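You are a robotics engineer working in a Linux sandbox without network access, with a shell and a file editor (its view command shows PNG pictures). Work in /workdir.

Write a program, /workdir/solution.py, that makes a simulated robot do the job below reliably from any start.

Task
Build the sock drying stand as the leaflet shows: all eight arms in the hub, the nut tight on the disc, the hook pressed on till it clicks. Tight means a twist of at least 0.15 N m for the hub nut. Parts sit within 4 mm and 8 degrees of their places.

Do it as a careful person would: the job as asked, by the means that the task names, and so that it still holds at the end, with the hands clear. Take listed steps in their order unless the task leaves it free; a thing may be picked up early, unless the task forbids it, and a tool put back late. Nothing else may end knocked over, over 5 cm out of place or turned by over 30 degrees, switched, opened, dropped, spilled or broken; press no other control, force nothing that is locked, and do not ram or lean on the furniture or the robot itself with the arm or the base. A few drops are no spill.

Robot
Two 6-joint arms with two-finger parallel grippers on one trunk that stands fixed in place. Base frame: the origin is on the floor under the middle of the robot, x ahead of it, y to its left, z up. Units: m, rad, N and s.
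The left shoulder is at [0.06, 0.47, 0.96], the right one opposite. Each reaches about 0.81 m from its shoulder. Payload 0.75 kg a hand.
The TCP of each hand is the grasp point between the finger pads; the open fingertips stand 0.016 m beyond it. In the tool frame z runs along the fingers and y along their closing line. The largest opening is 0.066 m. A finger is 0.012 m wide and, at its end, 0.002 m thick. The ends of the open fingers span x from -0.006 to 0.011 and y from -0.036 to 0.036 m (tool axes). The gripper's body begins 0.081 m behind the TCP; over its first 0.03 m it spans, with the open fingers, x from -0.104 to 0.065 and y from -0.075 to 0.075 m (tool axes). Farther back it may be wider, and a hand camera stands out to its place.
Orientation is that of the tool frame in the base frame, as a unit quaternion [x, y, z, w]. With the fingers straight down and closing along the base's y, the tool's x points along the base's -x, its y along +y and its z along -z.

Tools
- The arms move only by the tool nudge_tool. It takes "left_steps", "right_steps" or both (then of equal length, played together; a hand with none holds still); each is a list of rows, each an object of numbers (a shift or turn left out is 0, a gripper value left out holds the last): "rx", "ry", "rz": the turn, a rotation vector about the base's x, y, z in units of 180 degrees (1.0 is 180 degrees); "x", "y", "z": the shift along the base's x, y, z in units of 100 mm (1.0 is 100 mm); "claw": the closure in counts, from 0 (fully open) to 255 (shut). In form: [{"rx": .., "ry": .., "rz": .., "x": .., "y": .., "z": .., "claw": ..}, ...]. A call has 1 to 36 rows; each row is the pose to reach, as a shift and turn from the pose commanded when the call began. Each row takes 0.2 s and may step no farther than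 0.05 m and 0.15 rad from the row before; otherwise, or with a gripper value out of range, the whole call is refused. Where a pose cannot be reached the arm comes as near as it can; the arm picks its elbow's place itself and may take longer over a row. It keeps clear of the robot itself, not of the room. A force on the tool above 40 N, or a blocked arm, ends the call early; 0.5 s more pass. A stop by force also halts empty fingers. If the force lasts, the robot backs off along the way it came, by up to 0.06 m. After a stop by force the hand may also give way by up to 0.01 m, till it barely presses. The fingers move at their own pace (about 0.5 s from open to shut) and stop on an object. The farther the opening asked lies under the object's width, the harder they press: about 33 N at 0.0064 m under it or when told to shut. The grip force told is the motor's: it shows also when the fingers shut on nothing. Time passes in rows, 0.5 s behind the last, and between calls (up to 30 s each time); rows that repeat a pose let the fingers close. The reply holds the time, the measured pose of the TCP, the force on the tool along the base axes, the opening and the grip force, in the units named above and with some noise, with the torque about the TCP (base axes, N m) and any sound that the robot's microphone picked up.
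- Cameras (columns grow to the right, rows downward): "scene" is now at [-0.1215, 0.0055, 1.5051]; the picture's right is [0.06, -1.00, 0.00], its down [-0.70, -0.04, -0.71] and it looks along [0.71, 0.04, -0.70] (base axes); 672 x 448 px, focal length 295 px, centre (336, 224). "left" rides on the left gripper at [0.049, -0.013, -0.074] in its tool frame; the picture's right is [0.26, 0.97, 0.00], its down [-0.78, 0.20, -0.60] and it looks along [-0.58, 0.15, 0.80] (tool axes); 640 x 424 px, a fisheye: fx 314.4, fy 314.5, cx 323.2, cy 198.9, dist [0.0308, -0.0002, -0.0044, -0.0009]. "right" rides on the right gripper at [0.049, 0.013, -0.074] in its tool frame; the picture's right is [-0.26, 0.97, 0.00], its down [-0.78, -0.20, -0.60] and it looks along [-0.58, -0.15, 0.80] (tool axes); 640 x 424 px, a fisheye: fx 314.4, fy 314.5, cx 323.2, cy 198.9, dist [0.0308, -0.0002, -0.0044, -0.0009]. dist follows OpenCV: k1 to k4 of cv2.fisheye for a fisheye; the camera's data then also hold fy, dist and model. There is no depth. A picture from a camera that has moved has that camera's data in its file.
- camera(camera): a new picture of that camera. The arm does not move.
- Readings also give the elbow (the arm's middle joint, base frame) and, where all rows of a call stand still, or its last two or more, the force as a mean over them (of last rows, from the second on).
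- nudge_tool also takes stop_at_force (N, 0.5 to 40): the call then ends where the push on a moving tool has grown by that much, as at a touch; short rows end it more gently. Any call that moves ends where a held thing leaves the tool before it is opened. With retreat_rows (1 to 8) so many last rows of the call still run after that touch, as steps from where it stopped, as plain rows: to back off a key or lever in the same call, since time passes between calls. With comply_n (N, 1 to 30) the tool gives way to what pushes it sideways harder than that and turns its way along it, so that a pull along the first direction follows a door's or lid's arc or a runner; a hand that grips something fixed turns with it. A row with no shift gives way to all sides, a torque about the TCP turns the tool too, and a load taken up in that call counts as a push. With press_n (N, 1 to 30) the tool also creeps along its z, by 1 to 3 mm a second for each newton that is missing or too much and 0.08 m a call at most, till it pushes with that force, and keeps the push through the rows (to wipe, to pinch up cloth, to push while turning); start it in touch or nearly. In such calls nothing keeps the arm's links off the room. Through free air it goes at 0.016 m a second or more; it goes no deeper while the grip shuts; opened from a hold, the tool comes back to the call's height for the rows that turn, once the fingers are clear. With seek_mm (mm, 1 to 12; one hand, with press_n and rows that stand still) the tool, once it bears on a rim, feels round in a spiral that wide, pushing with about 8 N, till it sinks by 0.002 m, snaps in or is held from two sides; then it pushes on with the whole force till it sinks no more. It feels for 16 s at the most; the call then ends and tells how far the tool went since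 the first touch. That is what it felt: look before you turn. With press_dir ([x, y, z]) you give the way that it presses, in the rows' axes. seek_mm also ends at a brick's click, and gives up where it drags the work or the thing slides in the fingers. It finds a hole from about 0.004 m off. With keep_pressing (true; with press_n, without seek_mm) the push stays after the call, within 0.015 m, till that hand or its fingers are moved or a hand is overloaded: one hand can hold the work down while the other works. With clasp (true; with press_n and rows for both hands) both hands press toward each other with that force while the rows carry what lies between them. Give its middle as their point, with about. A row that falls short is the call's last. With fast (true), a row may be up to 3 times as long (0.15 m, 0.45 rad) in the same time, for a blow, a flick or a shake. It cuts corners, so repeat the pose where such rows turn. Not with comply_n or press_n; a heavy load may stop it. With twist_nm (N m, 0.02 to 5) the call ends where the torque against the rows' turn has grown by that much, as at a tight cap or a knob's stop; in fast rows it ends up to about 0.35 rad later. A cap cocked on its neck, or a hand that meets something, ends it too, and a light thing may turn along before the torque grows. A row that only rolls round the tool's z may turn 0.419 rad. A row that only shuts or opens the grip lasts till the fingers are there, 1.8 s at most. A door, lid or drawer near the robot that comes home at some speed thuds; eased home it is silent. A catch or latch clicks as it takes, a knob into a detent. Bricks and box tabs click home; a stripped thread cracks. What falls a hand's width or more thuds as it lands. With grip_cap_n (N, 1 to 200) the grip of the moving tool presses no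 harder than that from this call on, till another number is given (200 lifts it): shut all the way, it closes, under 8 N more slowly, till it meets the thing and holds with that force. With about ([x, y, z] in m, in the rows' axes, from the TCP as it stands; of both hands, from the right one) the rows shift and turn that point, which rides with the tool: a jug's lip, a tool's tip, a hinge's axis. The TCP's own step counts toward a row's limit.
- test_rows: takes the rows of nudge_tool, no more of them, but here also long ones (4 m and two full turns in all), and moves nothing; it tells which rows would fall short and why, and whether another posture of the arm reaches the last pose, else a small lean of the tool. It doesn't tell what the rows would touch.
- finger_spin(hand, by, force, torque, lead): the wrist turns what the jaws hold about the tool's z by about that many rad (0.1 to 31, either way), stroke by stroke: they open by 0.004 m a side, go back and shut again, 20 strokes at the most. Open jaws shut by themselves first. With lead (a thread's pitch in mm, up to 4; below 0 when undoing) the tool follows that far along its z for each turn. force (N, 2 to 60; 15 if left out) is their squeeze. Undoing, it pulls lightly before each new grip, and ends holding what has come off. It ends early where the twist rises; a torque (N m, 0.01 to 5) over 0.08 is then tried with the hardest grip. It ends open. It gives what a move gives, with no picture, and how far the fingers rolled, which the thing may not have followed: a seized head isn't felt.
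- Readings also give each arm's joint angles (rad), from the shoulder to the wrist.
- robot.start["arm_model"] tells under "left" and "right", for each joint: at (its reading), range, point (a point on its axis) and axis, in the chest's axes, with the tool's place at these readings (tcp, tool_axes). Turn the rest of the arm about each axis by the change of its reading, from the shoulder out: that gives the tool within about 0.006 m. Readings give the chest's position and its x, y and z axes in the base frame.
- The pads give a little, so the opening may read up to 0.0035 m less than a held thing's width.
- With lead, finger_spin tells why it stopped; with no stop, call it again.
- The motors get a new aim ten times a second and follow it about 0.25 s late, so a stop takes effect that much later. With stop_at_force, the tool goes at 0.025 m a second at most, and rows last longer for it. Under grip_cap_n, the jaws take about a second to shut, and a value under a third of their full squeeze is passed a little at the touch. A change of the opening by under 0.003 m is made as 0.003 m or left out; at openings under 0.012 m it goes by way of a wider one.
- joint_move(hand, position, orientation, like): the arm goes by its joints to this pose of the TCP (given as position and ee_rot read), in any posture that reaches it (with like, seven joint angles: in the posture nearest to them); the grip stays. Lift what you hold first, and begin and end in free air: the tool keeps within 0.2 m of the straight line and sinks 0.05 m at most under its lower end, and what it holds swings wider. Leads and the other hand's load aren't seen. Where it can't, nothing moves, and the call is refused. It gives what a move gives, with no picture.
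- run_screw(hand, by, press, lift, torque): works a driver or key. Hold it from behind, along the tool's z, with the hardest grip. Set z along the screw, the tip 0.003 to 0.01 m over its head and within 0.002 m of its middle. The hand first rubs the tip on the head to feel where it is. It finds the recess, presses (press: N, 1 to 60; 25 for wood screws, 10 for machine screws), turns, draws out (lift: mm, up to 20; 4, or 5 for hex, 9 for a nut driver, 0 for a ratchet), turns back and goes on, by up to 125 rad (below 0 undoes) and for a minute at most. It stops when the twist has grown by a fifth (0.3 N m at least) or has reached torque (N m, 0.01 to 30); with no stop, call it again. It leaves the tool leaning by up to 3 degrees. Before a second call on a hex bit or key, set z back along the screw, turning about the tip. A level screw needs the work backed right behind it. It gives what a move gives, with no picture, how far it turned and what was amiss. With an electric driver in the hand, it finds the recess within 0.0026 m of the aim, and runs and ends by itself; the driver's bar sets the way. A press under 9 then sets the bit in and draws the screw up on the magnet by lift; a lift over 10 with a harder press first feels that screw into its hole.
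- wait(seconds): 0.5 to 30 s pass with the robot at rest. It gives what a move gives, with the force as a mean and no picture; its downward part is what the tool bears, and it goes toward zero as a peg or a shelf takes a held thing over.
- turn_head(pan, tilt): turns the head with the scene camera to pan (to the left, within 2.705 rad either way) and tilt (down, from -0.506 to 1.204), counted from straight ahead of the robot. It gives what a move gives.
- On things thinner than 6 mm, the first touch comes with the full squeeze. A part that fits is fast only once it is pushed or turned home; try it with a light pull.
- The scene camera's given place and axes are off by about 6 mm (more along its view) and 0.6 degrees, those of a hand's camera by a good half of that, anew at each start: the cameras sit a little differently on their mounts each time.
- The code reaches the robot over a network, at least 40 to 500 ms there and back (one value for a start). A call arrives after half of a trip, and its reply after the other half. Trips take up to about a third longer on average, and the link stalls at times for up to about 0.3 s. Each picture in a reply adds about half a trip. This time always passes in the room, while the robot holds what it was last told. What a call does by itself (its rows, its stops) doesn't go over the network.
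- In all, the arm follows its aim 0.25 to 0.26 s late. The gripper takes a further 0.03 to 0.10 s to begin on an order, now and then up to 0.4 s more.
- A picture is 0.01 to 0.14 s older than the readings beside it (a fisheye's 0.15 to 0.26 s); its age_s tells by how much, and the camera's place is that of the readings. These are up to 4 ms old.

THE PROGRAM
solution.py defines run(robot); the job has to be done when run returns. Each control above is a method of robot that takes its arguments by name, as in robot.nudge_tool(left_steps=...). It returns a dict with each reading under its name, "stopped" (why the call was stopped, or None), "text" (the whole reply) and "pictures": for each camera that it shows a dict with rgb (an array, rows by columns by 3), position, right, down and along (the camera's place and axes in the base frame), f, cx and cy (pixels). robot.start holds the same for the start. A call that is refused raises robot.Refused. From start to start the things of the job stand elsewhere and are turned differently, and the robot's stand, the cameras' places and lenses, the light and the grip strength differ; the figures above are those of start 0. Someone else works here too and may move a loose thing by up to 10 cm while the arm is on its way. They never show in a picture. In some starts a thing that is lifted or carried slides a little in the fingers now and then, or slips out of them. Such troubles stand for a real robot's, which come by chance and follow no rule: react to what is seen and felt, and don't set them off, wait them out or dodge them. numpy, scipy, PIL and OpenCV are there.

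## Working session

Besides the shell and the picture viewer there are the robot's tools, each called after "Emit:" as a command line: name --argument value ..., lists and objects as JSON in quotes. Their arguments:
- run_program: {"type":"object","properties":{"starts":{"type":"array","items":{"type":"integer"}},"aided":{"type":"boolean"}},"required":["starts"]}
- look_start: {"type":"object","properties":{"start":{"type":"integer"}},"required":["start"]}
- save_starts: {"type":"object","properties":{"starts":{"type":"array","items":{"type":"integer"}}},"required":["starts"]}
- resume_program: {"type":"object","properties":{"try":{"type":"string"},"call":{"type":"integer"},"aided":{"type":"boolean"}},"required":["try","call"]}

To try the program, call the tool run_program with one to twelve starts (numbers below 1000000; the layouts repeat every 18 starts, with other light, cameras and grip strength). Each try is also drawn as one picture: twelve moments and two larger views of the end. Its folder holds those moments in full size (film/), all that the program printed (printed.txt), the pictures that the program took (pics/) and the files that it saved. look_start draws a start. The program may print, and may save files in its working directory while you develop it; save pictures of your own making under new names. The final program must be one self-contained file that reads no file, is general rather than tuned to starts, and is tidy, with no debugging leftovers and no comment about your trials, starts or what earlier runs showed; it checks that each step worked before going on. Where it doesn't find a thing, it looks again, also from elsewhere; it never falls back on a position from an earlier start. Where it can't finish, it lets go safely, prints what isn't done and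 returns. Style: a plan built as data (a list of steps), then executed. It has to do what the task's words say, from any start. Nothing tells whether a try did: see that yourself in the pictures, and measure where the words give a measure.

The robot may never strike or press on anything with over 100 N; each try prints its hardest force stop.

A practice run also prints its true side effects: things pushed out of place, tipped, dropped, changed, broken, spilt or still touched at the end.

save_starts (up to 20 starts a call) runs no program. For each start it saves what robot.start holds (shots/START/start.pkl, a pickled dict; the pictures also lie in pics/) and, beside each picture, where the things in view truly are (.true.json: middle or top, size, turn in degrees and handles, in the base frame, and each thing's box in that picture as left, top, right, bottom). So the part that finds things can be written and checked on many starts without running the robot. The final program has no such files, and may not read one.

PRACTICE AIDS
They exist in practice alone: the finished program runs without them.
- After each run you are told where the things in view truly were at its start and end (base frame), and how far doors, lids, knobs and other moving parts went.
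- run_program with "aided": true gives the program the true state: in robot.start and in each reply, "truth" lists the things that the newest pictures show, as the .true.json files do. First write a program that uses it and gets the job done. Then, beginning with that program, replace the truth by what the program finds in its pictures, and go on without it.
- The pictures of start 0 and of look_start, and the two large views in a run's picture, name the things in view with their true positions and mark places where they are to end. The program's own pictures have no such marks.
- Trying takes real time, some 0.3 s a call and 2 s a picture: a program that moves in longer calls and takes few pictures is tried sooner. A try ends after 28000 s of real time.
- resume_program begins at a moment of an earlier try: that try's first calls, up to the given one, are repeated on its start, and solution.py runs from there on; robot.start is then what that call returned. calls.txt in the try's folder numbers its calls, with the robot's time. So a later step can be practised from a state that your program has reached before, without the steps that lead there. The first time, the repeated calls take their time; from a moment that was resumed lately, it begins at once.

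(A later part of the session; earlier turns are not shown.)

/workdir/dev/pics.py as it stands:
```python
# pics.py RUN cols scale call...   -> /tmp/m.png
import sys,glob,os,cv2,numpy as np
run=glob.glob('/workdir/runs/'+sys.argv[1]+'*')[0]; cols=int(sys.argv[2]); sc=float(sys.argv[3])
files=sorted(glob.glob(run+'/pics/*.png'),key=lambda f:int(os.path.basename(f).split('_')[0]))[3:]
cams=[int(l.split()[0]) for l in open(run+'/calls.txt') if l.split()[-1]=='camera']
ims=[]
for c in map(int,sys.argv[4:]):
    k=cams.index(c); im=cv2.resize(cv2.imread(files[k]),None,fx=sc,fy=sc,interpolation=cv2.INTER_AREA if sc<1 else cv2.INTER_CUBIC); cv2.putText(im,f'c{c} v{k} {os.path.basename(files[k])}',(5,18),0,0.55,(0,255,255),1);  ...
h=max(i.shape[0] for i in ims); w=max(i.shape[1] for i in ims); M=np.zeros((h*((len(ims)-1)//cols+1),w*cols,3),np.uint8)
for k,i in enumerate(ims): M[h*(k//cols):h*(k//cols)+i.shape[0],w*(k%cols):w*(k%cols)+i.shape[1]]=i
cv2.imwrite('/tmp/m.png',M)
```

```bash
cd /workdir && cat src/70_building.py
```

```text
# ---------------------------------------------------------------- building the stand

@dataclasses.dataclass(eq=False)
class Joint:
    """How a part goes onto the stand.

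    Its seats are the poses in the base at which it comes to rest, all equally good. Its tip meets the base depth
    above a seat. The other hand watches from one of the elevations (degrees)."""
    part: Kind
    base: Kind
    seats: list
    depth: float
    force: float
    elevations: tuple = (10, 20, 0, 30)
    tip: tuple = (0, 0, 0)

    @property
    def rise(self):
        """How high over a seat the part arrives: so that it is clear of the base even if it has slid in the fingers."""
        return self.depth + {POLE: 0.04, HUB: 0.028}.get(self.part, 0.018)


def turned(T, count):
    return [T @ turn("z", 2 * np.pi * k / count) for k in range(count)]


def turn_doubt(thing):
    """How far a look may change the turn of a part on the stand. The pole's is not to be told from the side."""
    return 0.005 if thing.kind is POLE else 0.05


POLE_IN_FOOT = Joint(POLE, FOOT, turned(shift(z=0.016), 4), 0.045, 22, (35, 25, 45, 15))
HUB_ON_POLE = Joint(HUB, POLE, turned(shift(z=0.112), 4), 0.038, 22, (0, -10, 10, -20, 20))
ARM_IN_HUB = [Joint(PEG_ARM, HUB, [pocket], 0.017, 12, (20, 30, 10, 40), (0, 0, -0.017)) for pocket in POCKETS]
DISC_ON_HUB = Joint(DISC, HUB, turned(shift(z=0.076), 24), 0.021, 6)
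NUT_ON_STUD = Joint(NUT, DISC, turned(shift(z=0.0166), 24), 0.004, 3)
HOOK_ON_PIN = Joint(HOOK, NUT, turned(shift(z=0.0206), 24), 0.0076, 4)
PRESSING_GRIPS = (grips((0, 0, 20), 6, (0, 180), range(-20, 21, 5), 15, lambda lean: (lean / 30) ** 2, (-3, 0, 3))
                  + [dataclasses.replace(grip, cost=grip.cost + 2) for grip in GRIPS[HOOK] if grip.pose[2, 2] < -0.6])
FROM_THE_SIDE = (15, 25, 35, 45)
EASY_REACH = 0.525
PITCH = 1.25 * MM
TIGHT = 0.26


class Builder(Handler):
    """Puts the stand together."""

    def __init__(self, robot):
        super().__init__(robot)
        self.tight_twists, self.slid_from = [], np.zeros(3)

    def working_spot(self):
        """Where to slide the foot next: into easy reach of the arm at the rack, and as near as can be to the other.

        None if it stands well enough, or nearly so and the last slide has not moved it."""
        bench, foot, near = self.bench, self.bench.the(FOOT), self.rack_hand()
        here = foot.pose[:3, 3]
        spots = np.vstack([here, self.free_spots(foot, 0.083, overhang=0.035)[0]])
        way = here + np.linspace(0, 1, 12)[:, None, None] * (spots - here)
        own, other = (np.linalg.norm((spots - arm.shoulder[:3, 3])[:, :2], axis=1) for arm in (near, self.other(near)))
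        cost = (8 * np.maximum(own - EASY_REACH, 0) + np.maximum(other - EASY_REACH, 0)
                + 4 * np.maximum(0.08 - bench.inset(spots), 0) + 2 * np.maximum(0.3 - spots[:, 0], 0)
                + 0.15 * np.linalg.norm(spots - here, axis=1))
        for thing in bench.things:
            if thing is not foot and thing.pose is not None and not self.carrier(thing):
                gaps = footprint_gap(thing.kind.shape, thing.pose, way)
                wanted = 0.11 if thing.kind in (RACK, BOARD, PEG_ARM) else 0.21
                cost += 2 * np.maximum(wanted - gaps[-1], 0) + 10 * (gaps.min(0) < min(0.083, gaps[0, 0] - MM))
        cost[0] += bench.inset(here) < 0.033
        best = spots[cost.argmin()]
        stalled = np.linalg.norm(here - self.slid_from) < 0.01 and np.linalg.norm(best - here) < 0.05
        return None if stalled or cost[0] < cost.min() + 0.09 else best

    def sliding_grip(self, foot, step):
        """The arm and the grip for sliding the foot by this step: in reach all the way, with a pad behind the foot."""
        choices = [dataclasses.replace(grip, cost=2 - 2 * (unit(step[:3]) @ (foot.pose @ grip.pose)[:3, 1]) ** 2)
                   for grip in GRIPS[FOOT]]
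        path = [nudged(foot.pose, share * step) for share in np.linspace(0, 1, 9)]
        start, end, passed = (self.site(foot, poses, 0, choices) for poses in (path[:1], path[-1:], path))
        end.costs = passed.costs.max(2, keepdims=True)
        end.costs[self.arms.index(self.other(self.rack_hand()))] += 0.7
        carry = best_carry(start, end)
        if not carry:
            raise Failure("no grip suits the foot")
        return self.arms[carry[1]], choices[carry[2]]

    def place_foot(self):
        """Slides the foot, which is too heavy to lift, to where the arms can work on it."""
        foot = self.bench.the(FOOT)
        for _ in range(8):
            if foot.pose is None:
                self.seek(foot)
            spot = self.working_spot()
            dbg('foot from', fmt(foot.pose[:3, 3] * 1e3), 'to', spot, [np.linalg.norm((foot.middle - a.shoulder[:3, 3])[:2]).round(3) for a in self.arms], 'inset %.0f' % (1e3 * self.bench.inset(foot.middle)))
            if spot is None:
                foot.holder = FOOT
                return
            self.recover(empty_handed=True)
            outward = spot - self.rack_hand().shoulder[:3, 3]
            twist = wrapped(heading(outward) + np.pi / 8 - heading(foot.pose[:3, 0]), np.pi / 4)
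            arm, grip = self.sliding_grip(foot, np.r_[spot - foot.pose[:3, 3], twist * UP])
            self.grasp(arm, foot, grip)
            self.slid_from = foot.pose[:3, 3]
            way = spot - self.slid_from
            with contextlib.suppress(Failure):
                self.drag(arm, way * min(1, 0.13 / (1 + grip.cost) / np.linalg.norm(way)), twist)
            self.let_go(arm, grip.width)
            foot.pose = shift(*foot.pose[:2, 3], self.bench.height) @ turn("z", heading(foot.pose[:3, 0]))
            if not self.inspect(foot, [9 * MM, 9 * MM, MM, 0.004, 0.004, 0.15], arm):
                foot.lose()
        raise Failure("the foot does not slide to its place")

    def drag(self, arm, way, twist):
        """Draws the held thing along the table, with as much pull as it takes.

        Should it suddenly slide freely, the soft arm springs ahead. Even then it is to stay clear of the table's edge."""
        start, whole, pull = arm.tool(), np.r_[way[:2], 0, twist * UP], 10.0
        for _ in range(25):
            q, here = arm.joints(), arm.tool()[:3, 3]
            left = (start[:3, 3] + whole[:3] - here) * [1, 1, 0]
            sprung = arm.tool(q + arm.flex(q, pull * unit(left)))[:3, 3]
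            stride = min(0.035, 0.8 * np.linalg.norm(left))
            if self.bench.inset(here + left) < self.bench.inset(here) + 0.005:
                stride = min(stride, self.bench.inset(sprung) - 0.026)
            if stride < 0.006 or left @ way < 0 or pull > 30:
                return
            T = nudged(start, whole * np.clip(1 - (np.linalg.norm(left) - stride) / np.linalg.norm(way), 0, 1))
            T[:2, 3] = (here + stride * unit(left))[:2]
            arm.glide(T, 0.09, pull * unit(left))
            lag = stride - (arm.tool()[:3, 3] - here) @ unit(left)
            dbg('   drag', '%.1f' % pull, fmt(left * 1e3), 'lag %.1f' % (lag * 1e3), fmt(between(T, arm.tool()) * 1e3), arm.reading('ft_force'), arm.opening())
            pull += np.clip(300 * lag, -4, 4) + 1.4 * (lag > 0.8 * stride)

    def seek(self, thing):
        """A part that was last seen on the stand may have moved with it, so then the stand is sought first."""
        bench, foot = self.bench, self.bench.the(FOOT)
        if bench.lost_on_stand(thing):
            place = inverse(foot.pose) @ thing.last_pose
            super().seek(foot)
            thing.last_pose = foot.pose @ place
            arm, middle = self.nearer_arm(foot.middle), apply(thing.last_pose, thing.kind.shape.ball[0])
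            self.park(self.other(arm))
            views = [self.rig.look(arm.side) for elevations in ((20, 30), (45, 35)) if self.watch(arm, middle, elevations)]
            spread = [2 * MM, 2 * MM, 4 * MM, 0.04, 0.04, turn_doubt(thing)]
            best = max((bench.match(thing, T, views, spread) for T in bench.wedged(thing) + [thing.last_pose]),
                       key=lambda found: found.merit)
            if best.merit > FOUND:
                thing.pose = best.pose
                return
        super().seek(thing)

    def see_joint(self, arm, joint, watched, doubt=1.0):
        """Finds the held part and the part that is to take it, from the carrying hand's view and the other hand's."""
        views = [self.rig.look(arm.side), *watched]
        for view in views:
            view.stray = 2 * MM if view in watched else 0.2 * MM
        for view, stray in zip(views, self.see_hold(arm, views).strays):
            view.pose, view.stray = pose(-stray) @ view.pose, 0.3 * MM
        base = self.bench.the(joint.base)
        mouth = pose(apply(base.pose @ joint.seats[0], np.add(joint.tip, joint.depth * UP)))
        spread = doubt * np.array([1.8 * MM, 1.8 * MM, 1.4 * MM, 0.008, 0.008, turn_doubt(base)])
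        if not self.bench.refit(base, views, spread, mouth):
            self.seek(base)
            raise Failure(f"the {base.kind.name} is not where it was")

    def see_socket(self, arm):
        """Shows the other hand the hub from below: its top does not tell how the square socket is turned."""
        helper, pole = self.other(arm), self.bench.the(POLE)
        spot = pole.middle + 0.21 * UP + 0.12 * unit((arm.shoulder[:3, 3] - pole.middle) * [1, 1, 0])
        poses = turned(pose(spot), 24)
        self.park(helper)
        self.travel(arm, poses[self.best_place(arm, poses, 0)] @ inverse(arm.hold))
        if self.watch(helper, spot, (-35, -28, -20)):
            view, held = self.rig.look(helper.side), arm.tool() @ arm.hold
            whole = fit(HUB.shape, held, [3 * MM] * 3 + [0.05, 0.05, 0.01], [view])
            socket = max((fit(HUB_SOCKET, T, [0.3 * MM] * 3 + [0.005, 0.005, 0.08], [view], (), T, 1)
                          for T in turned(whole.pose, 48)[:12]), key=lambda found: found.merit)
            twist = wrapped(heading((inverse(held) @ socket.pose)[:3, 0]), np.pi / 2)
            dbg('   socket', 'm %.2f %.2f' % (whole.merit, socket.merit), '%.1f' % (twist / DEG))
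            if socket.merit > FOUND - 0.1 and abs(twist) > 3 * DEG:
                arm.hold = arm.hold @ turn("z", twist)

    def watch_seat(self, arm, joint, seat, across):
        """Has the other hand look at a seat, if it can across a direction. Returns its view in a list, if there is one."""
        T, helper = self.bench.the(joint.base).pose @ seat, self.other(arm)
        lowest = arm.bodies(arm.reach(T @ inverse(arm.hold)), jaw_gap(arm.opening()))
        mouth = apply(T, joint.tip) + joint.depth * UP
        found = self.watch(helper, mouth, joint.elevations, keep_from=lowest, across=across)
        return [self.rig.look(helper.side)] if found else []

    def line_up(self, arm, joint):
        """Brings the held part just over a seat. Returns that seat, and the other hand if that watches.

        An arm hides little from the hand that carries it; the other parts are watched from two sides."""
        def hover(gap):
            return base.pose @ seat @ shift(z=joint.depth + gap) @ inverse(arm.hold)

        base = self.bench.the(joint.base)
        seat = joint.seats[self.best_place(arm, [base.pose @ seat for seat in joint.seats], joint.rise)]
        self.park(self.other(arm))
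        self.travel(arm, hover(joint.rise - joint.depth))
        watched = self.watch_seat(arm, joint, seat, (base.pose @ seat)[:3, 0] * (joint.part is PEG_ARM))
        self.see_joint(arm, joint, watched)
        arm.glide(hover(0.009), 0.05)
        arm.settle(hover(0.005), (1.5 * MM, 2 * MM, 0.02), apply(arm.hold, joint.tip), 3)
        watched = [self.rig.look(view.camera) for view in watched]
        if watched and joint.part is not PEG_ARM:
            watched += self.watch_seat(arm, joint, seat, 2 * unit((base.middle - watched[0].pose[:3, 3]) * [1, 1, 0]))
        self.see_joint(arm, joint, watched, 0.35 * max(len(watched), 1))
        arm.settle(hover(0.002), (0.5 * MM, 1.2 * MM, 0.015), apply(arm.hold, joint.tip), 4)
        return seat, self.other(arm) if watched else None

    @staticmethod
    def feel_in(arm, joint, home):
        """Lowers the part and, while it stands on the rim, slides it about under a light push. Tells whether it sank."""
        def place():
            return between(rim, arm.tool() @ tip)

        tip = pose(apply(arm.hold, joint.tip))
        rim = pose((home @ tip)[:3, 3] + joint.depth * UP, arm.tool()[:3, :3])
        aim, push, slides, top = np.zeros(6), 0.0, 0, -0.6 * MM
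        while slides < 16:
            height = place()[2]
            aim[2] = height - (MM if push else 3 * MM)
            arm.hop(*arm.aims([arm.reach(nudged(rim, aim) @ inverse(tip))], -push * UP))
            dbg('      feel', fmt(1e3 * aim[:2]), '|', fmt(1e3 * place()), arm.reading('ft_force'))
            if place()[2] < top - min(3 * MM, 0.5 * joint.depth):
                return True
            if place()[2] > height - 0.8 * MM:
                slides, push, top = slides + 1, 2.0, max(top, min(place()[2], 0.5 * MM))
                aim = np.sqrt(slides) * np.r_[MM * np.cos(2.4 * slides), MM * np.sin(2.4 * slides), 0, 0, 0,
                                              0.014 * (-1) ** slides * (len(joint.seats) < 8)]
            elif push:
                aim[:2] = place()[:2]
        return False

    @staticmethod
    def push_home(arm, joint, home):
        """Guides the part down, and pushes and rocks it where it sticks. Tells how far it stays over its seat."""
        def height():
            return arm.tool()[2, 3] - home[2, 3]

        push, stuck = 1.0, 0
        while height() > (2 * MM if stuck else 0.5 * MM) and stuck < 5:
            before = height()
            rock = min(stuck, 2) * MM * np.array([np.cos(2.4 * stuck), np.sin(2.4 * stuck)])
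            arm.press(shift(*rock, max(before - (0.004 if stuck else 0.015), -MM)) @ home, push, 0.04)
            dbg('      push', push, fmt(1e3 * between(home, arm.tool())), arm.reading('ft_force'))
            if before - height() < 1.5 * MM:
                push, stuck = push + joint.force / 4, stuck + 1
        return height()

    def order_pockets(self):
        """Counts the hub's pockets so that the one toward the rack is filled last."""
        hub = self.bench.the(HUB)
        toward = heading(apply(inverse(hub.pose), self.bench.the(RACK).middle))
        hub.pose = hub.pose @ turn("z", toward - wrapped(toward, np.pi / 4))

    def part_for(self, joint):
        """The part for a joint. Of the arms: one near the stand that leaves a handy arm for each later pocket.

        An arm of the rack is not handy once one of the hub hangs over it."""
        base = self.bench.the(joint.base)
        parts = [thing for thing in self.bench.things if thing.kind is joint.part and not thing.fitted]
        for thing in [base] + parts:
            if thing.pose is None:
                self.seek(thing)
        at_hand = [thing for thing in parts if thing.holder is None]
        if at_hand or len(parts) == 1:
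            return (at_hand + parts)[0]
        liking = np.array([grip.cost for grip in GRIPS[joint.part]])[:, None]
        sources = [self.source(thing).costs + liking for thing in parts]
        lifted = [(PEG_ARM.shape, shift(z=pull_out(thing)) @ thing.pose) for thing in parts]
        mounted, costs = [(PEG_ARM.shape, base.pose @ pocket) for pocket in POCKETS], []
        for k in range(ARM_IN_HUB.index(joint), len(POCKETS)):
            end = self.site(parts[0], [base.pose @ POCKETS[k]], joint.rise).costs
            costs.append(np.array([min(np.min(source + end), 9) + 3 * (clearance([body], mounted[:k]) < 0.025)
                                   for source, body in zip(sources, lifted)]))
        costs[0] += [2 * np.linalg.norm(thing.middle - base.middle) for thing in parts]
        return parts[linear_sum_assignment(costs)[1][0]]

    def insert(self, thing, joint):
        """Fetches the part, sets it into a seat and lets it go. Then it looks how the part sits."""
        base = self.bench.the(joint.base)
        if joint.base is FOOT:
            self.place_foot()
        goals = [base.pose @ seat for seat in joint.seats]
        arm = self.carrier(thing) or self.fetch(thing, goals, joint.rise)
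        for _ in range(3):
            if arm.makeshift:
                arm = self.hand_over(arm, self.site(thing, goals, joint.rise))
        if arm.makeshift:
            raise Failure("the arm is not yet held upright")
        if joint.part is HUB:
            self.see_socket(arm)
        seat, helper = self.line_up(arm, joint)
        home = base.pose @ seat @ inverse(arm.hold)
        if not self.feel_in(arm, joint, home):
            if joint.part is HUB:
                arm.hold = arm.hold @ turn("z", np.pi / 4)
            raise Failure(f"the {joint.part.name} does not find its way in")
        if self.push_home(arm, joint, home) > max(joint.depth / 2, 4 * MM):
            raise Failure(f"the {joint.part.name} sticks")
        self.let_go(arm)
        self.see_seat(thing, base, (arm, helper))
        if not self.sits(thing, joint) and self.watch(arm, thing.pose[:3, 3], FROM_THE_SIDE):
            self.see_seat(thing, base, (arm, helper))

    def see_seat(self, thing, base, hands):
        """Finds a part that has been let go, and the one under it."""
        views = [self.rig.look(hand.side) for hand in hands if hand]
        self.bench.refit(base, views, [1.5 * MM] * 3 + [0.006, 0.006, 0.6 * turn_doubt(base)])
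        snug = [1.5 * MM] * 3 + [0.03, 0.03, 0.6 * turn_doubt(thing)]
        loose = [2 * MM, 2 * MM, 8 * MM, 0.08, 0.08, 1.6 * turn_doubt(thing)]
        if not self.bench.refit(thing, views, snug, thing.pose, wider=loose):
            thing.lose()
            self.seek(thing)

    def sits(self, thing, joint):
        """Tells whether the part, as last seen, rests in a seat.

        How an arm leans to a side is hard to see, but a pocket that it is down in leaves it no room for that."""
        T = inverse(self.bench.the(joint.base).pose @ joint.seats[0]) @ thing.pose
        dbg('   sits', fmt(1e3 * between(np.eye(4), T))) if abs(T[2, 3]) < 0.05 else 0
        lean = angle_between(T[:3, 2] * [1, 0.25 if thing.kind is PEG_ARM else 1, 1], UP)
        return not self.carrier(thing) and np.linalg.norm(T[:2, 3]) < 5 * MM and T[2, 3] < 3 * MM and lean < 9 * DEG

    def mount(self, joint, fasten=None):
        thing = self.part_for(joint)
        if not self.sits(thing, joint):
            self.insert(thing, joint)
        if not self.sits(thing, joint):
            raise Failure(f"the {joint.part.name} does not sit right")
        if fasten:
            fasten(self, thing)
        if joint.part is PEG_ARM:
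            thing.pose = self.bench.the(joint.base).pose @ joint.seats[0]
        thing.holder, self.rig.sounds, self.looked_from, self.missed_from = FOOT, "", [], []

    def wrench_grip(self, nut):
        """The arm and the grip, from as straight above as can be, that leave the wrist half a turn to go."""
        options = []
        for arm, lean in itertools.product(self.arms, range(0, 19, 2)):
            azimuth = heading(nut.middle - arm.shoulder[:3, 3])
            roll = wrapped(azimuth - heading(nut.pose[:3, 0]), np.pi / 4) - np.pi / 2
            T = pose(apply(nut.pose, 0.01 * UP)) @ attitude(azimuth, lean * DEG, roll) @ shift(z=-0.01)
            cost = arm.strain(np.array([T, T @ shift(z=-STAND_OFF)])).max() + (lean / 6) ** 2
            options.append((cost, arm, inverse(nut.pose) @ T))
        _, arm, T = min(options, key=lambda option: option[0])
        return arm, Grip(T, 0.029, 0, T)

    def tighten(self, nut):
        """Runs the nut down by half turns of the wrist, till the twist twice reaches TIGHT beyond the wrist's friction.

        The open fingers go back a little higher, so that they do not scrape on the disc."""
        def roll(aim, sixteenths):
            arm.hop(aim + sixteenths * np.pi / 16 * np.eye(6)[5])
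            return -arm.reading("wrist_torque") @ arm.tool()[:3, 2]

        def over(T):
            return arm.aims([arm.reach(shift(z=4 * MM) @ T)])

        def gap():
            return nut.pose[2, 3] - disc.pose[2, 3] - 0.0096

        def gripping():
            return -2.5 * MM < arm.opening() - grip.width < 5 * MM

        def tight():
            return len(self.tight_twists) >= 2

        disc, (arm, grip) = self.bench.the(DISC), self.wrench_grip(nut)
        self.approach(arm, nut, grip)
        start = nut.pose @ grip.pose
        friction, runs_freely = np.median([roll(arm.aim, 1) for _ in range(3)]), False
        for _ in range(20):
            arm.hop(*over(start))
            arm.settle(start, (0.8 * MM, 1.2 * MM, 0.02), 0.01 * UP, 4)
            if np.linalg.norm(between(arm.tool(), start)[:3]) > 6 * MM:
                break
            arm.grip(0)
            aim, rolled = arm.aim + arm.flex(arm.joints(), -2 * UP * (gap() > 3 * MM)), 0
            while rolled < 16 and gripping() and not tight():
                rolled = min(rolled + (1 if not runs_freely else 2 if gap() < MM else 4), 16)
                twist = roll(aim, rolled) - friction
                runs_freely = twist < 0.4 * TIGHT
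                if twist >= TIGHT and gripping():
                    self.tight_twists.append(twist)
                dbg('      roll', rolled, '%.2f' % twist, fmt(1e3 * between(start, arm.tool())[:3]), arm.opening(), arm.reading('ft_force'))
            dbg('   stroke', _, rolled, '%.2f' % friction, arm.opening())
            sunk = shift(z=-np.clip(gap(), 0, PITCH * rolled / 32))
            start, nut.pose = sunk @ start, sunk @ nut.pose @ turn("z", -rolled * np.pi / 16)
            if tight() or not gripping():
                break
            arm.play([arm.aim] + over(arm.tool()), opening=0.044)
        self.let_go(arm, grip.width)
        self.watch(arm, nut.pose[:3, 3], FROM_THE_SIDE)
        self.see_seat(nut, disc, [arm])
        dbg('   gap %.1f' % (1e3 * gap()))
        if abs(gap()) > 2 * MM:
            self.tight_twists.clear()
        if not tight():
            raise Failure("the nut is not tight on the disc")
        print(f"The nut is on the disc, with a twist of about {self.tight_twists[-1]:.2f} N m.")

    def press_on(self, hook):
        """Takes the hook from above, if it can with the fingertips on its sleeve, and bears down harder till it clicks."""
        def clicked():
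            since_it_came_off = self.rig.sounds.split("pop")[-1]
            return "snap" in since_it_came_off or "click" in since_it_came_off

        if clicked():
            return
        site = self.site(hook, [hook.pose], 0, PRESSING_GRIPS)
        carry = best_carry(site, site)
        if not carry:
            raise Failure("no grip suits the hook")
        arm = self.arms[carry[1]]
        self.grasp(arm, hook, site.choices[carry[2]])
        q = arm.joints()
        for push in range(6, 48, 3):
            arm.play(arm.aims([q], -push * UP))
            dbg('   press', push, fmt(1e3 * between(arm.tool(q), arm.tool())), arm.reading('ft_force'))
            if clicked() or arm.reading("ft_force")[2] > 36:
                break
        arm.relax()
        self.let_go(arm)
        if not clicked():
            raise Failure("the hook has not clicked")
```

```bash
cd /workdir && python3 dev/pics.py 060_start106 3 0.7 660 664 668 670 684 696
```

```text
(no output)
```

View /tmp/m.png

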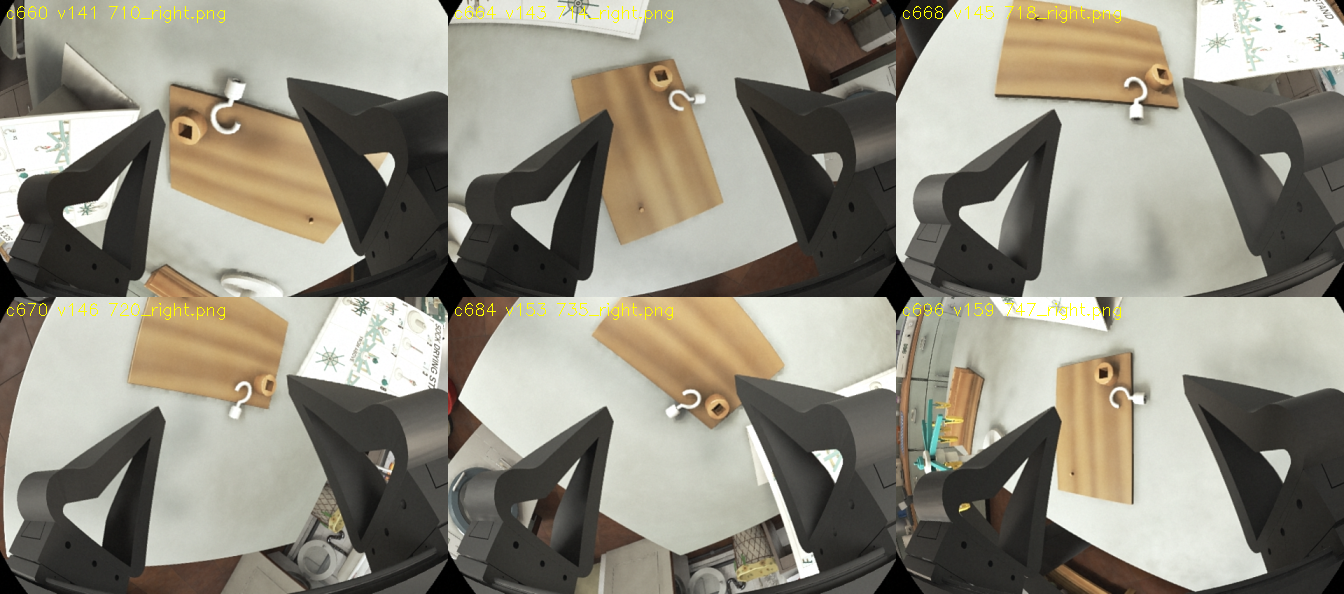

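Emit:
save_starts --starts '[106]'

```text
shots/106: start.pkl, pics/000_scene.true.json, pics/000_right.true.json, pics/000_left.true.json
```

```bash
cd /workdir && cat dev/lib.py && cat src/18_parts.py && sed -n 1,175p src/55_bench.py
```

```text
import glob,pickle,time,sys,json,os
for _f in sorted(glob.glob('/workdir/src/*.py')): exec(compile(open(_f).read(),_f,'exec'))
np.set_printoptions(precision=4, suppress=True, linewidth=180)
fmt=lambda v,k='%5.1f':' '.join(k%x for x in np.ravel(v))
WH={c:np.array([1.04,1.01,0.95]) for c in ('scene','left','right')}
def load(run):
    d=pickle.load(open(sorted(glob.glob(f'/workdir/runs/{run}/log.pkl'))[0],'rb')); V=[]
    for x in d['views']:
        v=View.__new__(View); v.__dict__.update(x); v.rgb=cv2.imdecode(np.frombuffer(x['rgb'],np.uint8),1); v.screens=[]; WH[v.camera][:]=x.get('white',[1.04,1.01,0.95]); v.white=WH[v.camera]; v.stray=0.002 if v.camera=='scene' else 0.0005
        for side,(T,w) in zip(('left','right'),v.hands):
            if side==v.camera:
                v.tool=v.pose@inverse(d['dump']['cal'][side][1]); v.screens+=[(s,U,0.0008) for s,U in hand_bodies(v.tool,w)[:2]]
            else: v.screens+=[(s,U,0.002) for s,U in hand_bodies(T,w)]
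        V.append(v)
    return d['log'],V,d['dump']
def sheet(ims,cols,path='/tmp/m.png'):
    h=max(i.shape[0] for i in ims); w=max(i.shape[1] for i in ims); M=np.zeros((h*((len(ims)-1)//cols+1),w*cols,3),np.uint8)
    for k,i in enumerate(ims): M[h*(k//cols):h*(k//cols)+i.shape[0],w*(k%cols):w*(k%cols)+i.shape[1]]=i
    cv2.imwrite(path,M[...,::-1])
def crop(v,p,size,out=480,up=UP):
    """pinhole look-at crop of width size (m) at point p; returns image and projector"""
    eye=v.pose[:3,3]; z=unit(p-eye); d=np.linalg.norm(p-eye)
    if abs(z@up)>0.995: up=-v.pose[:3,1]
    x=unit(np.cross(z,up)); y=np.cross(z,x)
    g=(np.arange(out)-(out-1)/2)/out*size
    P=p+g[None,:,None]*x+g[:,None,None]*y
    uv=v.project(P).astype(np.float32)
    im=cv2.remap(v.rgb,uv[...,0],uv[...,1],cv2.INTER_CUBIC)
    def pr(Q):
        L=(Q-eye)@np.c_[x,y,z]; return L[...,:2]/L[...,2:]*d/size*out+(out-1)/2
    return im,pr
def tr(V,name,i=0,k=31): return ([t for t in V[k].truth if t['name']==name] or [t for v in V for t in v.truth or [] if t['name']==name])[i]
def tp(t): return pose([*t['centre'][:2],t['foot_top_z'][0]])@turn('z',t['yaw']*DEG)
def load_old(run):
    d=pickle.load(open(f'/workdir/runs/{run}/log.pkl','rb'))
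    class R: start=d[0][2]; Refused=KeyError
    rig=Rig(R); V=[]
    if '17' in run:
        rig.arms['left'].calibrate(np.r_[32,-11,2.5,-60,41,15,-0.9,1.8,-2.4,7,-1,0,np.zeros(6)]*1e-3)
        rig.arms['right'].calibrate(np.r_[-2,-6,2,39,-25,-39,-3.8,0.1,4.2,3,3,-1,np.zeros(6)]*1e-3)
    for name,kw,rep,_ in d[1:]:
        if name=='camera':
            R.camera=lambda camera,rep=rep: rep
            v=rig.look(kw['camera']); v.truth=rep.get('truth'); v.n=len(V); v.hands=[(a.tool(),a.opening()) for a in rig.arms.values()]; V.append(v)
        elif 'left_position' in rep: rig.readings=rep
    return V
def overlay(v,shape,T,size=None,out=400,p=None,screens=(),label=''):
    c,r=shape.ball; p=apply(T,c) if p is None else p
    im,pr=crop(v,p,size or 2.2*r,out); P=Probe(shape,T,v,screens,4)
    if P.count:
        h,_=P.match(np.zeros(6),1.0)
        for q,hh in zip(pr(P.points),h): cv2.circle(im,tuple(int(x) for x in q*16),16,(0,0,255) if hh>0.3 else (255,0,0),-1,cv2.LINE_AA,4)
    cv2.putText(im,f'{v.n}{v.camera[0]} {label}',(5,20),0,0.6,(255,0,255),1); return im
def measure(build,par,free,sets,rounds=6,stray=0.0007):
    """sets: list of [T, views]"""
    par=dict(par)
    for it in range(rounds):
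        S=build(**par); Ds=[build(**{**par,k:par[k]+1e-4}).edges for k in free]; n=len(free); blur=[2,1.5,1.2,1,0.8,0.8,0.8,0.8][it]
        H=np.eye(n)/3.0**2; g=np.zeros(n); back=[]
        for s in sets:
            T,views=s[:2]; m=6+3*len(views); A=np.zeros((n+m,n+m)); b=np.zeros(n+m)
            A[n:,n:]=np.diag(np.r_[[0.01]*3,[0.05]*3,[stray]*(m-6)]**-2.)
            if len(s)==2: s.append(np.zeros((len(views),6)))
            b[n+6:]=-s[2][:,:3].ravel()/stray**2
            for k,v in enumerate(views):
                Tk=nudged(T,s[2][k]); P=Probe(S,Tk,v,(),8)
                if not P.count: continue
                h,miss=P.match(np.zeros(6),blur); eye=apply(inverse(Tk),v.pose[:3,3]); J=np.zeros((P.count,n+m)); o=outline(S.edges[P.samples],eye)
                for j,E in enumerate(Ds): J[:,j]=np.sum((outline(E[P.samples],eye)-o)@T[:3,:3].T*P.by_step[:,:3],1)*1e4
                J[:,n:n+6]=P.by_step; J[:,n+6+3*k:n+9+3*k]=P.by_step[:,:3]; w=P.weight*h/(h+0.25)/blur**2
                A+=J.T*w@J; b+=J.T*w@miss
            L=np.linalg.inv(A[n:,n:]); H+=A[:n,:n]-A[:n,n:]@L@A[n:,:n]; g+=b[:n]-A[:n,n:]@L@b[n:]; back.append((L@b[n:],L@A[n:,:n]))
        d=np.linalg.solve(H,g)
        for k,x in zip(free,d): par[k]+=x
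        for s,(u,W) in zip(sets,back):
            e=u-W@d; s[0]=nudged(s[0],e[:6]); s[2][:,:3]+=e[6:].reshape(-1,3)
    print('  '+'  '.join(f'{k}={par[k]:.2f}±{e:.2f}' for k,e in zip(free,np.sqrt(np.diag(np.linalg.inv(H))))))
    return par
def near(V,p,dmax=0.25):
    return sorted([v for v in V if np.linalg.norm(p-v.pose[:3,3])<dmax and v.shows(v.project(p),25) and not hidden(p[None],v.pose[:3,3],v.screens,0.004)[0]],key=lambda v:np.linalg.norm(p-v.pose[:3,3]))
import copy
def seen_from(v,T):
    w,back=copy.copy(v),inverse(T); w.pose=back@v.pose; w.screens=[(s,back@U,m) for s,U,m in v.screens]; return w
View.seen_from=seen_from
def dbg(*a):
    if VERBOSE: print(*a)
VERBOSE=True
def note(*a): return ''
def plot(sets,title='',size=(400,300),lines=False):
    im=np.full((size[1],size[0],3),255,np.uint8); A=np.vstack([np.c_[x,y] for x,y in sets if len(x)]); lo,hi=A.min(0),A.max(0); pad=(hi-lo)*0.08+1e-9; lo-=pad; hi+=pad
    P=lambda x,y:(int((x-lo[0])/(hi[0]-lo[0])*size[0]),int((hi[1]-y)/(hi[1]-lo[1])*size[1]))
    for d in (0,1):
        st=10**np.floor(np.log10((hi[d]-lo[d])/4)); st*=5 if (hi[d]-lo[d])/st>20 else 2 if (hi[d]-lo[d])/st>9 else 1
        for v in np.arange(np.ceil(lo[d]/st),hi[d]/st)*st:
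            a,b=(P(v,lo[1]),P(v,hi[1])) if d==0 else (P(lo[0],v),P(hi[0],v)); cv2.line(im,a,b,(220,220,220)); cv2.putText(im,'%g'%round(v,6),(a[0]+1,a[1]-3),0,0.35,(0,0,0))
    for (x,y),c in zip(sets,itertools.cycle([(255,0,0),(0,150,0),(0,0,255),(200,150,0),(200,0,200),(0,170,170),(0,0,0),(130,130,130)])):
        for p in zip(x,y): cv2.circle(im,P(*p),2,c,-1)
        if lines: cv2.polylines(im,[np.array([P(*p) for p in zip(x,y)])],False,c)
    cv2.putText(im,title,(40,14),0,0.5,(0,0,0)); return im
def world(run,mark='end',call=None):
    d=pickle.load(open(sorted(glob.glob(f'/workdir/runs/{run}*/log.pkl'))[0],'rb')); S=d['dump']['marks'][mark]
    class R: start=S['start']; Refused=KeyError
    w=Builder(R); w.rig.whites=WH; w.rig.readings=S['readings']; w.rig.head_mount=S['head']; b=w.bench; b.height,b.rim=S['height'],S['rim']; b.table_edge=Shape([],S['edge'].astype(float))
    for t,e in zip(b.things,S['things']): t.__dict__.update(e); t.holder={'foot':FOOT,'arm board':RACK,'hub board':BOARD}.get(e['holder']) if 'holder' in e else FOOT if e['fitted'] or t.kind is FOOT else RACK if t.kind is PEG_ARM else None
    for a,e in zip(w.arms,S['arms']): a.__dict__.update(e); a.held=None if e['held'] is None else b.things[e['held']]
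    if call: w.rig.readings=next(c['r'] for c in d['log'][call-1::-1] if 'left_position' in c['r'])
    return w
# ---------------------------------------------------------------- the things of the job

@dataclasses.dataclass(eq=False)
class Kind:
    """A kind of thing: its shape, how many turns about its z look alike (0: all), and how it may lie."""
    name: str
    shape: Shape
    sides: int
    tilts: tuple = (0,)
    teal: bool = False

    def rests(self):
        """Its poses at rest on the plane z = 0, with its middle over the origin."""
        turned = [turn("x", tilt * DEG) @ pose(-self.shape.ball[0]) for tilt in self.tilts]
        return [shift(z=-apply(T, self.shape.cloud)[:, 2].min()) @ T for T in turned]


def square(half, z):
    return rectangle(-half, half, -half, half, z)


def around(shape, count):
    return joined(shape.at(turn("z", 2 * np.pi * k / count)) for k in range(count))


def cone(radius0, z0, radius1, z1):
    return Shape([np.vstack([circle(radius0, z0, 20), circle(radius1, z1, 20)]) * MM]) + loop(circle(radius1, z1))


def plate(corners, half_width):
    """A flat piece in the plane y = 0, from its corners (x, z)."""
    return prism(*(np.insert(np.array(corners, float), 1, y, 1) for y in (-half_width, half_width)))


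def lobes(z):
    return circle(1, z, 32) * np.c_[np.tile([[15.4], [14.9], [14.4], [14.9]], (8, 2)), np.ones(32)]


def peg(x):
    return plate([(x - 4.2, -48), (x + 4.2, -48), (x + 7.6, -6), (x - 7.6, -6)], 3.9)


PEGS = (56, 114.3)
BOW = [[15 * np.cos(a), 0, 42 + 15 * np.sin(a)] for a in np.linspace(-43, 188, 13) * DEG]
BAR = plate([(-4.9, 0), (126.5, 3.4), (126.5, 13.6), (-4.9, 13.6)], 3.95) + block(-4.4, 4.4, -3.3, 3.3, -17, 0)
KNOB = (Shape([np.vstack([circle(15, 5.5, 8), circle(15, 14.3, 8), circle(11, 16, 8)]) * MM])
        + loop(lobes(5.5)) + loop(lobes(14.3)) + line([[0, 0, 5.5], [0, 0, 14.3]], 15.1))
HUB_SOCKET = Shape([np.vstack([square(8, 1), square(8, 2)]) * MM]) + loop(square(8.1, 0))

FOOT = Kind("foot", drum(75.3, 0, 9.5) + cone(75.3, 9.5, 71.4, 16) + drum(20, 16, 61) + loop(square(8.05, 61)), 4)
POLE = Kind("pole", prism(square(6.3, 0), square(7.9, 2.5)) + block(-7.9, 7.9, -7.9, 7.9, 2.5, 147.5)
            + prism(square(7.9, 147.5), square(6.3, 150)), 4, (0, 90, 82))
HUB = Kind("hub", drum(19, 0, 38) + drum(29, 38, 61.4) + drum(11, 61.4, 75) + drum(3.8, 75, 96.3) + HUB_SOCKET
           + around(loop(rectangle(14.75, 24.05, -3.7, 3.7, 61.4)), 8), 4, (0, 76, 90))
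PEG_ARM = Kind("arm", BAR + joined(map(peg, PEGS)), 1, (90, -90, 180), teal=True)
DISC = Kind("disc", drum(26.9, 0.3, 9.6) + loop(circle(4.5, 0.3)) + loop(circle(4.5, 9.6)), 0)
NUT = Kind("nut", KNOB.at(turn("z", np.pi / 8)) + drum(9.4, 0.3, 5.5) + loop(circle(4.2, 0.3))
           + drum(10.9, 16, 18.8) + drum(3.3, 18.8, 28.2), 8, (0, 90, 135), teal=True)
HOOK = Kind("hook", Shape(drum(9, 0, 17).hulls) + line([[0, 0, 0.5], [0, 0, 16]], 9, 1) + loop(circle(8.9, 0))
            + loop(circle(3.9, 0)) + wire(np.array([[0, 0, 18], [0, 0, 25]] + BOW), 2.88), 1, (98, -98, 0))
RACK = Kind("arm board", block(-90, 90, -140, 140, 0, 6) + block(-77.5, -53.5, -138, 138, 6, 62)
            + block(14, 24, -139, 139, 6, 62), 1)
BOARD = Kind("hub board", block(-85, 85, -125, 125, 0, 8) + drum(18, 8, 28).at(shift(0.045, 0.09))
             + drum(3, 8, 16).at(shift(-0.045, -0.085)), 1)
LEAFLET = Kind("leaflet", plate([(-96, 0), (45, 265), (47, 0)], 210), 1)

RACK_SLOTS = [shift(-0.0653, 0.036 * (k - 3.5), 0.062) for k in range(8)]
POCKETS = [turn("z", angle * DEG) @ shift(0.0194, 0, 0.0614) for angle in (135, 225, 45, 315, 180, 90, 270, 0)]
END_FOR_END = shift(z=0.15) @ turn("y", np.pi)
CUP = shift(0.045, 0.09, 0.008)
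WEDGED_IN_CUP = [CUP @ shift(z=0.013) @ turn("z", k * np.pi / 2) @ turn("x", 13 * DEG) for k in range(4)]


# ---------------------------------------------------------------- what stands where

FOUND, SURE = 0.3, 0.45


@dataclasses.dataclass(eq=False)
class Thing:
    """A thing and its pose, if that is known. Its holder is the foot, the rack or the board that it is stuck in."""
    kind: Kind
    pose: np.ndarray = None
    last_pose: np.ndarray = None
    holder: Kind = None

    @property
    def middle(self):
        return apply(self.pose, self.kind.shape.ball[0])

    @property
    def fitted(self):
        return self.holder is FOOT

    def lose(self):
        self.last_pose, self.pose, self.holder = self.pose, None, None


class Bench:
    """The table, the things on it, and the robot's own fixed parts."""

    def __init__(self, rig):
        self.rig = rig
        kinds = [FOOT, RACK, BOARD, LEAFLET, POLE, HUB, DISC, NUT, HOOK] + [PEG_ARM] * 8
        self.things = [Thing(kind) for kind in kinds]
        shoulders = [arm.shoulder_read for arm in rig.arms.values()]
        self.heights = shoulders[0][2, 3] - np.arange(0.15, 0.29, LAYER)
        self.height, self.rim, self.table_edge = self.heights[0], None, None
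        self.fixed = [(block(-400, 118, -590, 590, -200, -125), np.mean(shoulders, 0))]
        self.fixed += [(drum(88, -125, -35) + drum(60, -35, 35), T) for T in shoulders]

    def the(self, kind):
        return next(thing for thing in self.things if thing.kind is kind)

    def bodies(self, *but):
        """The things whose places are known, other than these and those in the hands."""
        but += tuple(arm.held for arm in self.rig.arms.values())
        return [(thing.kind.shape, thing.pose) for thing in self.things if thing.pose is not None and thing not in but]

    def lost_on_stand(self, thing):
        stand = [(part.kind.shape, part.pose) for part in self.things if part.fitted]
        lost = thing.pose is None and thing.last_pose is not None
        return lost and clearance([(thing.kind.shape, thing.last_pose)], stand) < 0.01

    def obstacles(self):
        """What the hands keep clear of on their way: the known things, and those that may still hang on the stand."""
        return self.bodies() + [(thing.kind.shape, thing.last_pose) for thing in filter(self.lost_on_stand, self.things)]

    def screens(self, but=None):
        held = [body for arm in self.rig.arms.values() if arm.held is not but for body in self.load(arm)]
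        return [(shape, T, 0.3 * MM) for shape, T in self.bodies(but) + held]

    def load(self, arm, q=None):
        return [(arm.held.kind.shape, arm.tool(q) @ arm.hold)] if arm.held else []

    def room(self, bodies, others, enough=0.03):
        """The least gap from the bodies to the others, the table and the robot's fixed parts."""
        lowest = min(apply(T, shape.corners)[:, 2].min() for shape, T in bodies)
        return clearance(bodies, others + self.fixed, min(enough, lowest - self.height))

    def inset(self, points):
        """How far inside the table's rim the points are."""
        return -np.max(points[..., :2] @ self.rim[:, :2].T + self.rim[:, 2], -1)

    def match(self, thing, at, views, spread, frame=None, wider=None):
        """The best fit of a thing near a pose, within the wider spread if that fits clearly better."""
        screens = self.screens(thing)
        found = fit(thing.kind.shape, at, spread, views, screens, frame)
        if wider is not None:
            farther = fit(thing.kind.shape, at, wider, views, screens, frame, tries=6)
            dbg('   wider', 'm %.2f s %.0f' % (farther.merit, farther.support), fmt(1e3 * between(at, farther.pose))) if farther.merit > max(0.25, 1.04 * found.merit) else 0
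            found = farther if farther.merit > 1.15 * found.merit else found
            if found.merit < FOUND + 0.05 and thing.kind is PEG_ARM:
                slid = look_alike(thing.kind, found.pose, views, screens)
                found = slid if slid.merit > 1.3 * found.merit else found
        dbg('   refit', thing.kind.name, 'm %.2f s %.0f' % (found.merit, found.support), fmt(1e3 * between(at, found.pose)), note(views, thing.kind, found))
        share = teal_share(thing.kind, found.pose, views, screens)
        return found if (share > 0.25 if thing.kind.teal else share < 0.55) else Fit(at)

    def refit(self, thing, views, spread, frame=None, wider=None):
        """Corrects a thing's pose from new views. Returns the fit, or None if the views do not show the thing there."""
        found = self.match(thing, thing.pose, views, spread, frame, wider)
        if found.merit < FOUND:
            return None
        self.move(thing, found.pose)
        return found

    def find_slide(self, pole, views, frame):
        """Finds how far the pole has slid down in the fingers. Its long edges fit at any height, so each is tried."""
        spread = [3 * MM, 0.5 * MM, 3 * MM, 0.015, 0.05, 0.015]
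        fits = [fit(POLE.shape, shift(z=-slide * MM) @ pole.pose, spread, views, self.screens(pole), frame, tries=2)
                for slide in range(0, 40, 6)]
        best = max(fits, key=lambda found: found.merit)
        dbg('   slide', fmt([f.merit for f in fits], '%.2f'))
        if best.merit > 1.06 * fits[0].merit:
            pole.pose = best.pose

    def move(self, thing, T):
        for part in self.group(thing):
            if part is not thing:
                part.pose = T @ inverse(thing.pose) @ part.pose
        thing.pose = T

    def find(self, thing, relief, least=SURE, heights=None, kind=None):
        """Seeks a thing in its holder, where it was, and wherever it may rest. Tells whether a fit has the least merit."""
        def views_of(T):
            return best_views(relief.views, apply(T, kind.shape.ball[0]))

        if thing.fitted:
            return self.find_stand(relief)
        kind, lost, options = kind or thing.kind, thing.last_pose is not None, []
        snug, loose = [1.5 * MM] * 3 + [0.02] * 3, [3 * MM, 3 * MM, 5 * MM, 0.1, 0.1, 0.05]
        for holder, T in self.holders(thing):
            found = self.match(thing, T, views_of(T), snug)
            if found.merit > (0.55 if lost else FOUND):
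                break
            options.append(found)
        else:
            if lost:
                options += [self.match(thing, T, views_of(T), snug, T, loose)
                            for T in self.wedged(thing) + [thing.last_pose]]
            heights = self.height + 8 * MM * np.arange(2 + lost) if heights is None else heights
            options.append(search(kind, relief, heights, self.bodies(*self.group(thing))))
            holder, found = None, max(options, key=lambda option: option.merit)
            if found.merit > 0.2 and (kind.sides > 1 or kind is PEG_ARM):
                found = max(found, look_alike(kind, found.pose, views_of(found.pose), self.screens(thing)),
                            key=lambda option: option.merit * option.support)
            dbg('   search', kind.name, 'm %.2f s %.0f' % (found.merit, found.support), found.pose is not None and fmt(found.pose[:3, 3] * 1e3), '%.2f' % options[-1].merit)
            if found.merit + 0.08 * (kind is NUT) < least:
                return False
        self.move(thing, found.pose)
        thing.holder = holder
        relief.explain(thing.kind.shape, thing.pose)
        return True

    def find_stand(self, relief):
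        """Seeks what has been built so far: the foot first and, if that has moved, how the whole is turned."""
        foot, best = self.the(FOOT), Fit(None)
        whole = joined(part.kind.shape.at(inverse(foot.pose) @ part.pose) for part in self.group(foot))
        screens = [(*body, 0) for body in self.bodies(*self.group(foot))]
        spread, yaw = [3 * MM, 3 * MM, MM, 0.004, 0.004, 0.03], heading(foot.pose[:3, 0])
        for T in relief.guesses(FOOT, FOOT.rests[0], [self.height], each=1):
            views = best_views(relief.views, T[:3, 3], 4)
            place = fit(FOOT.shape, T, spread, views, screens).pose[:3, 3]
            most = 44 if np.linalg.norm((place - foot.pose[:3, 3])[:2]) > 3 * MM or len(self.group(foot)) > 3 else 2
            turns = [pose(place) @ turn("z", yaw + angle * DEG) for angle in range(-most, most + 1, 2)]
            T = ranked(whole, turns, views, screens)[0]
            best = max(best, fit(whole, T, spread, views, screens, T), key=lambda found: found.merit)
        dbg('   stand', 'm %.2f s %.0f' % (best.merit, best.support), best.pose is not None and fmt(between(foot.pose, best.pose) * 1e3))
        if best.merit > FOUND - 0.05:
            self.move(foot, best.pose)
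        return best.merit > FOUND - 0.05

    def group(self, thing):
        """The thing and all that goes with it."""
        return [part for part in self.things if part is thing or part.holder is (FOOT if thing.fitted else thing.kind)]

    def find_near(self, thing, views, spot, least):
        extent = 0.3 if thing.kind is RACK else 0.2
        relief = Relief(best_views(views, spot, 6) or views, np.array([spot[:2] - extent, spot[:2] + extent]))
        relief.on_table = self.inset(relief.cells) > -0.02
        for shape, T in self.bodies(*self.group(thing)) + [(self.table_edge, np.eye(4))]:
            relief.explain(shape, T)
        return self.find(thing, relief, least)

    def wedged(self, thing):
        """The poses in which a lost thing may stick: an arm in the pocket that it was at, the pole in its cup's mouth."""
        board, hub = self.the(BOARD).pose, self.the(HUB)
```

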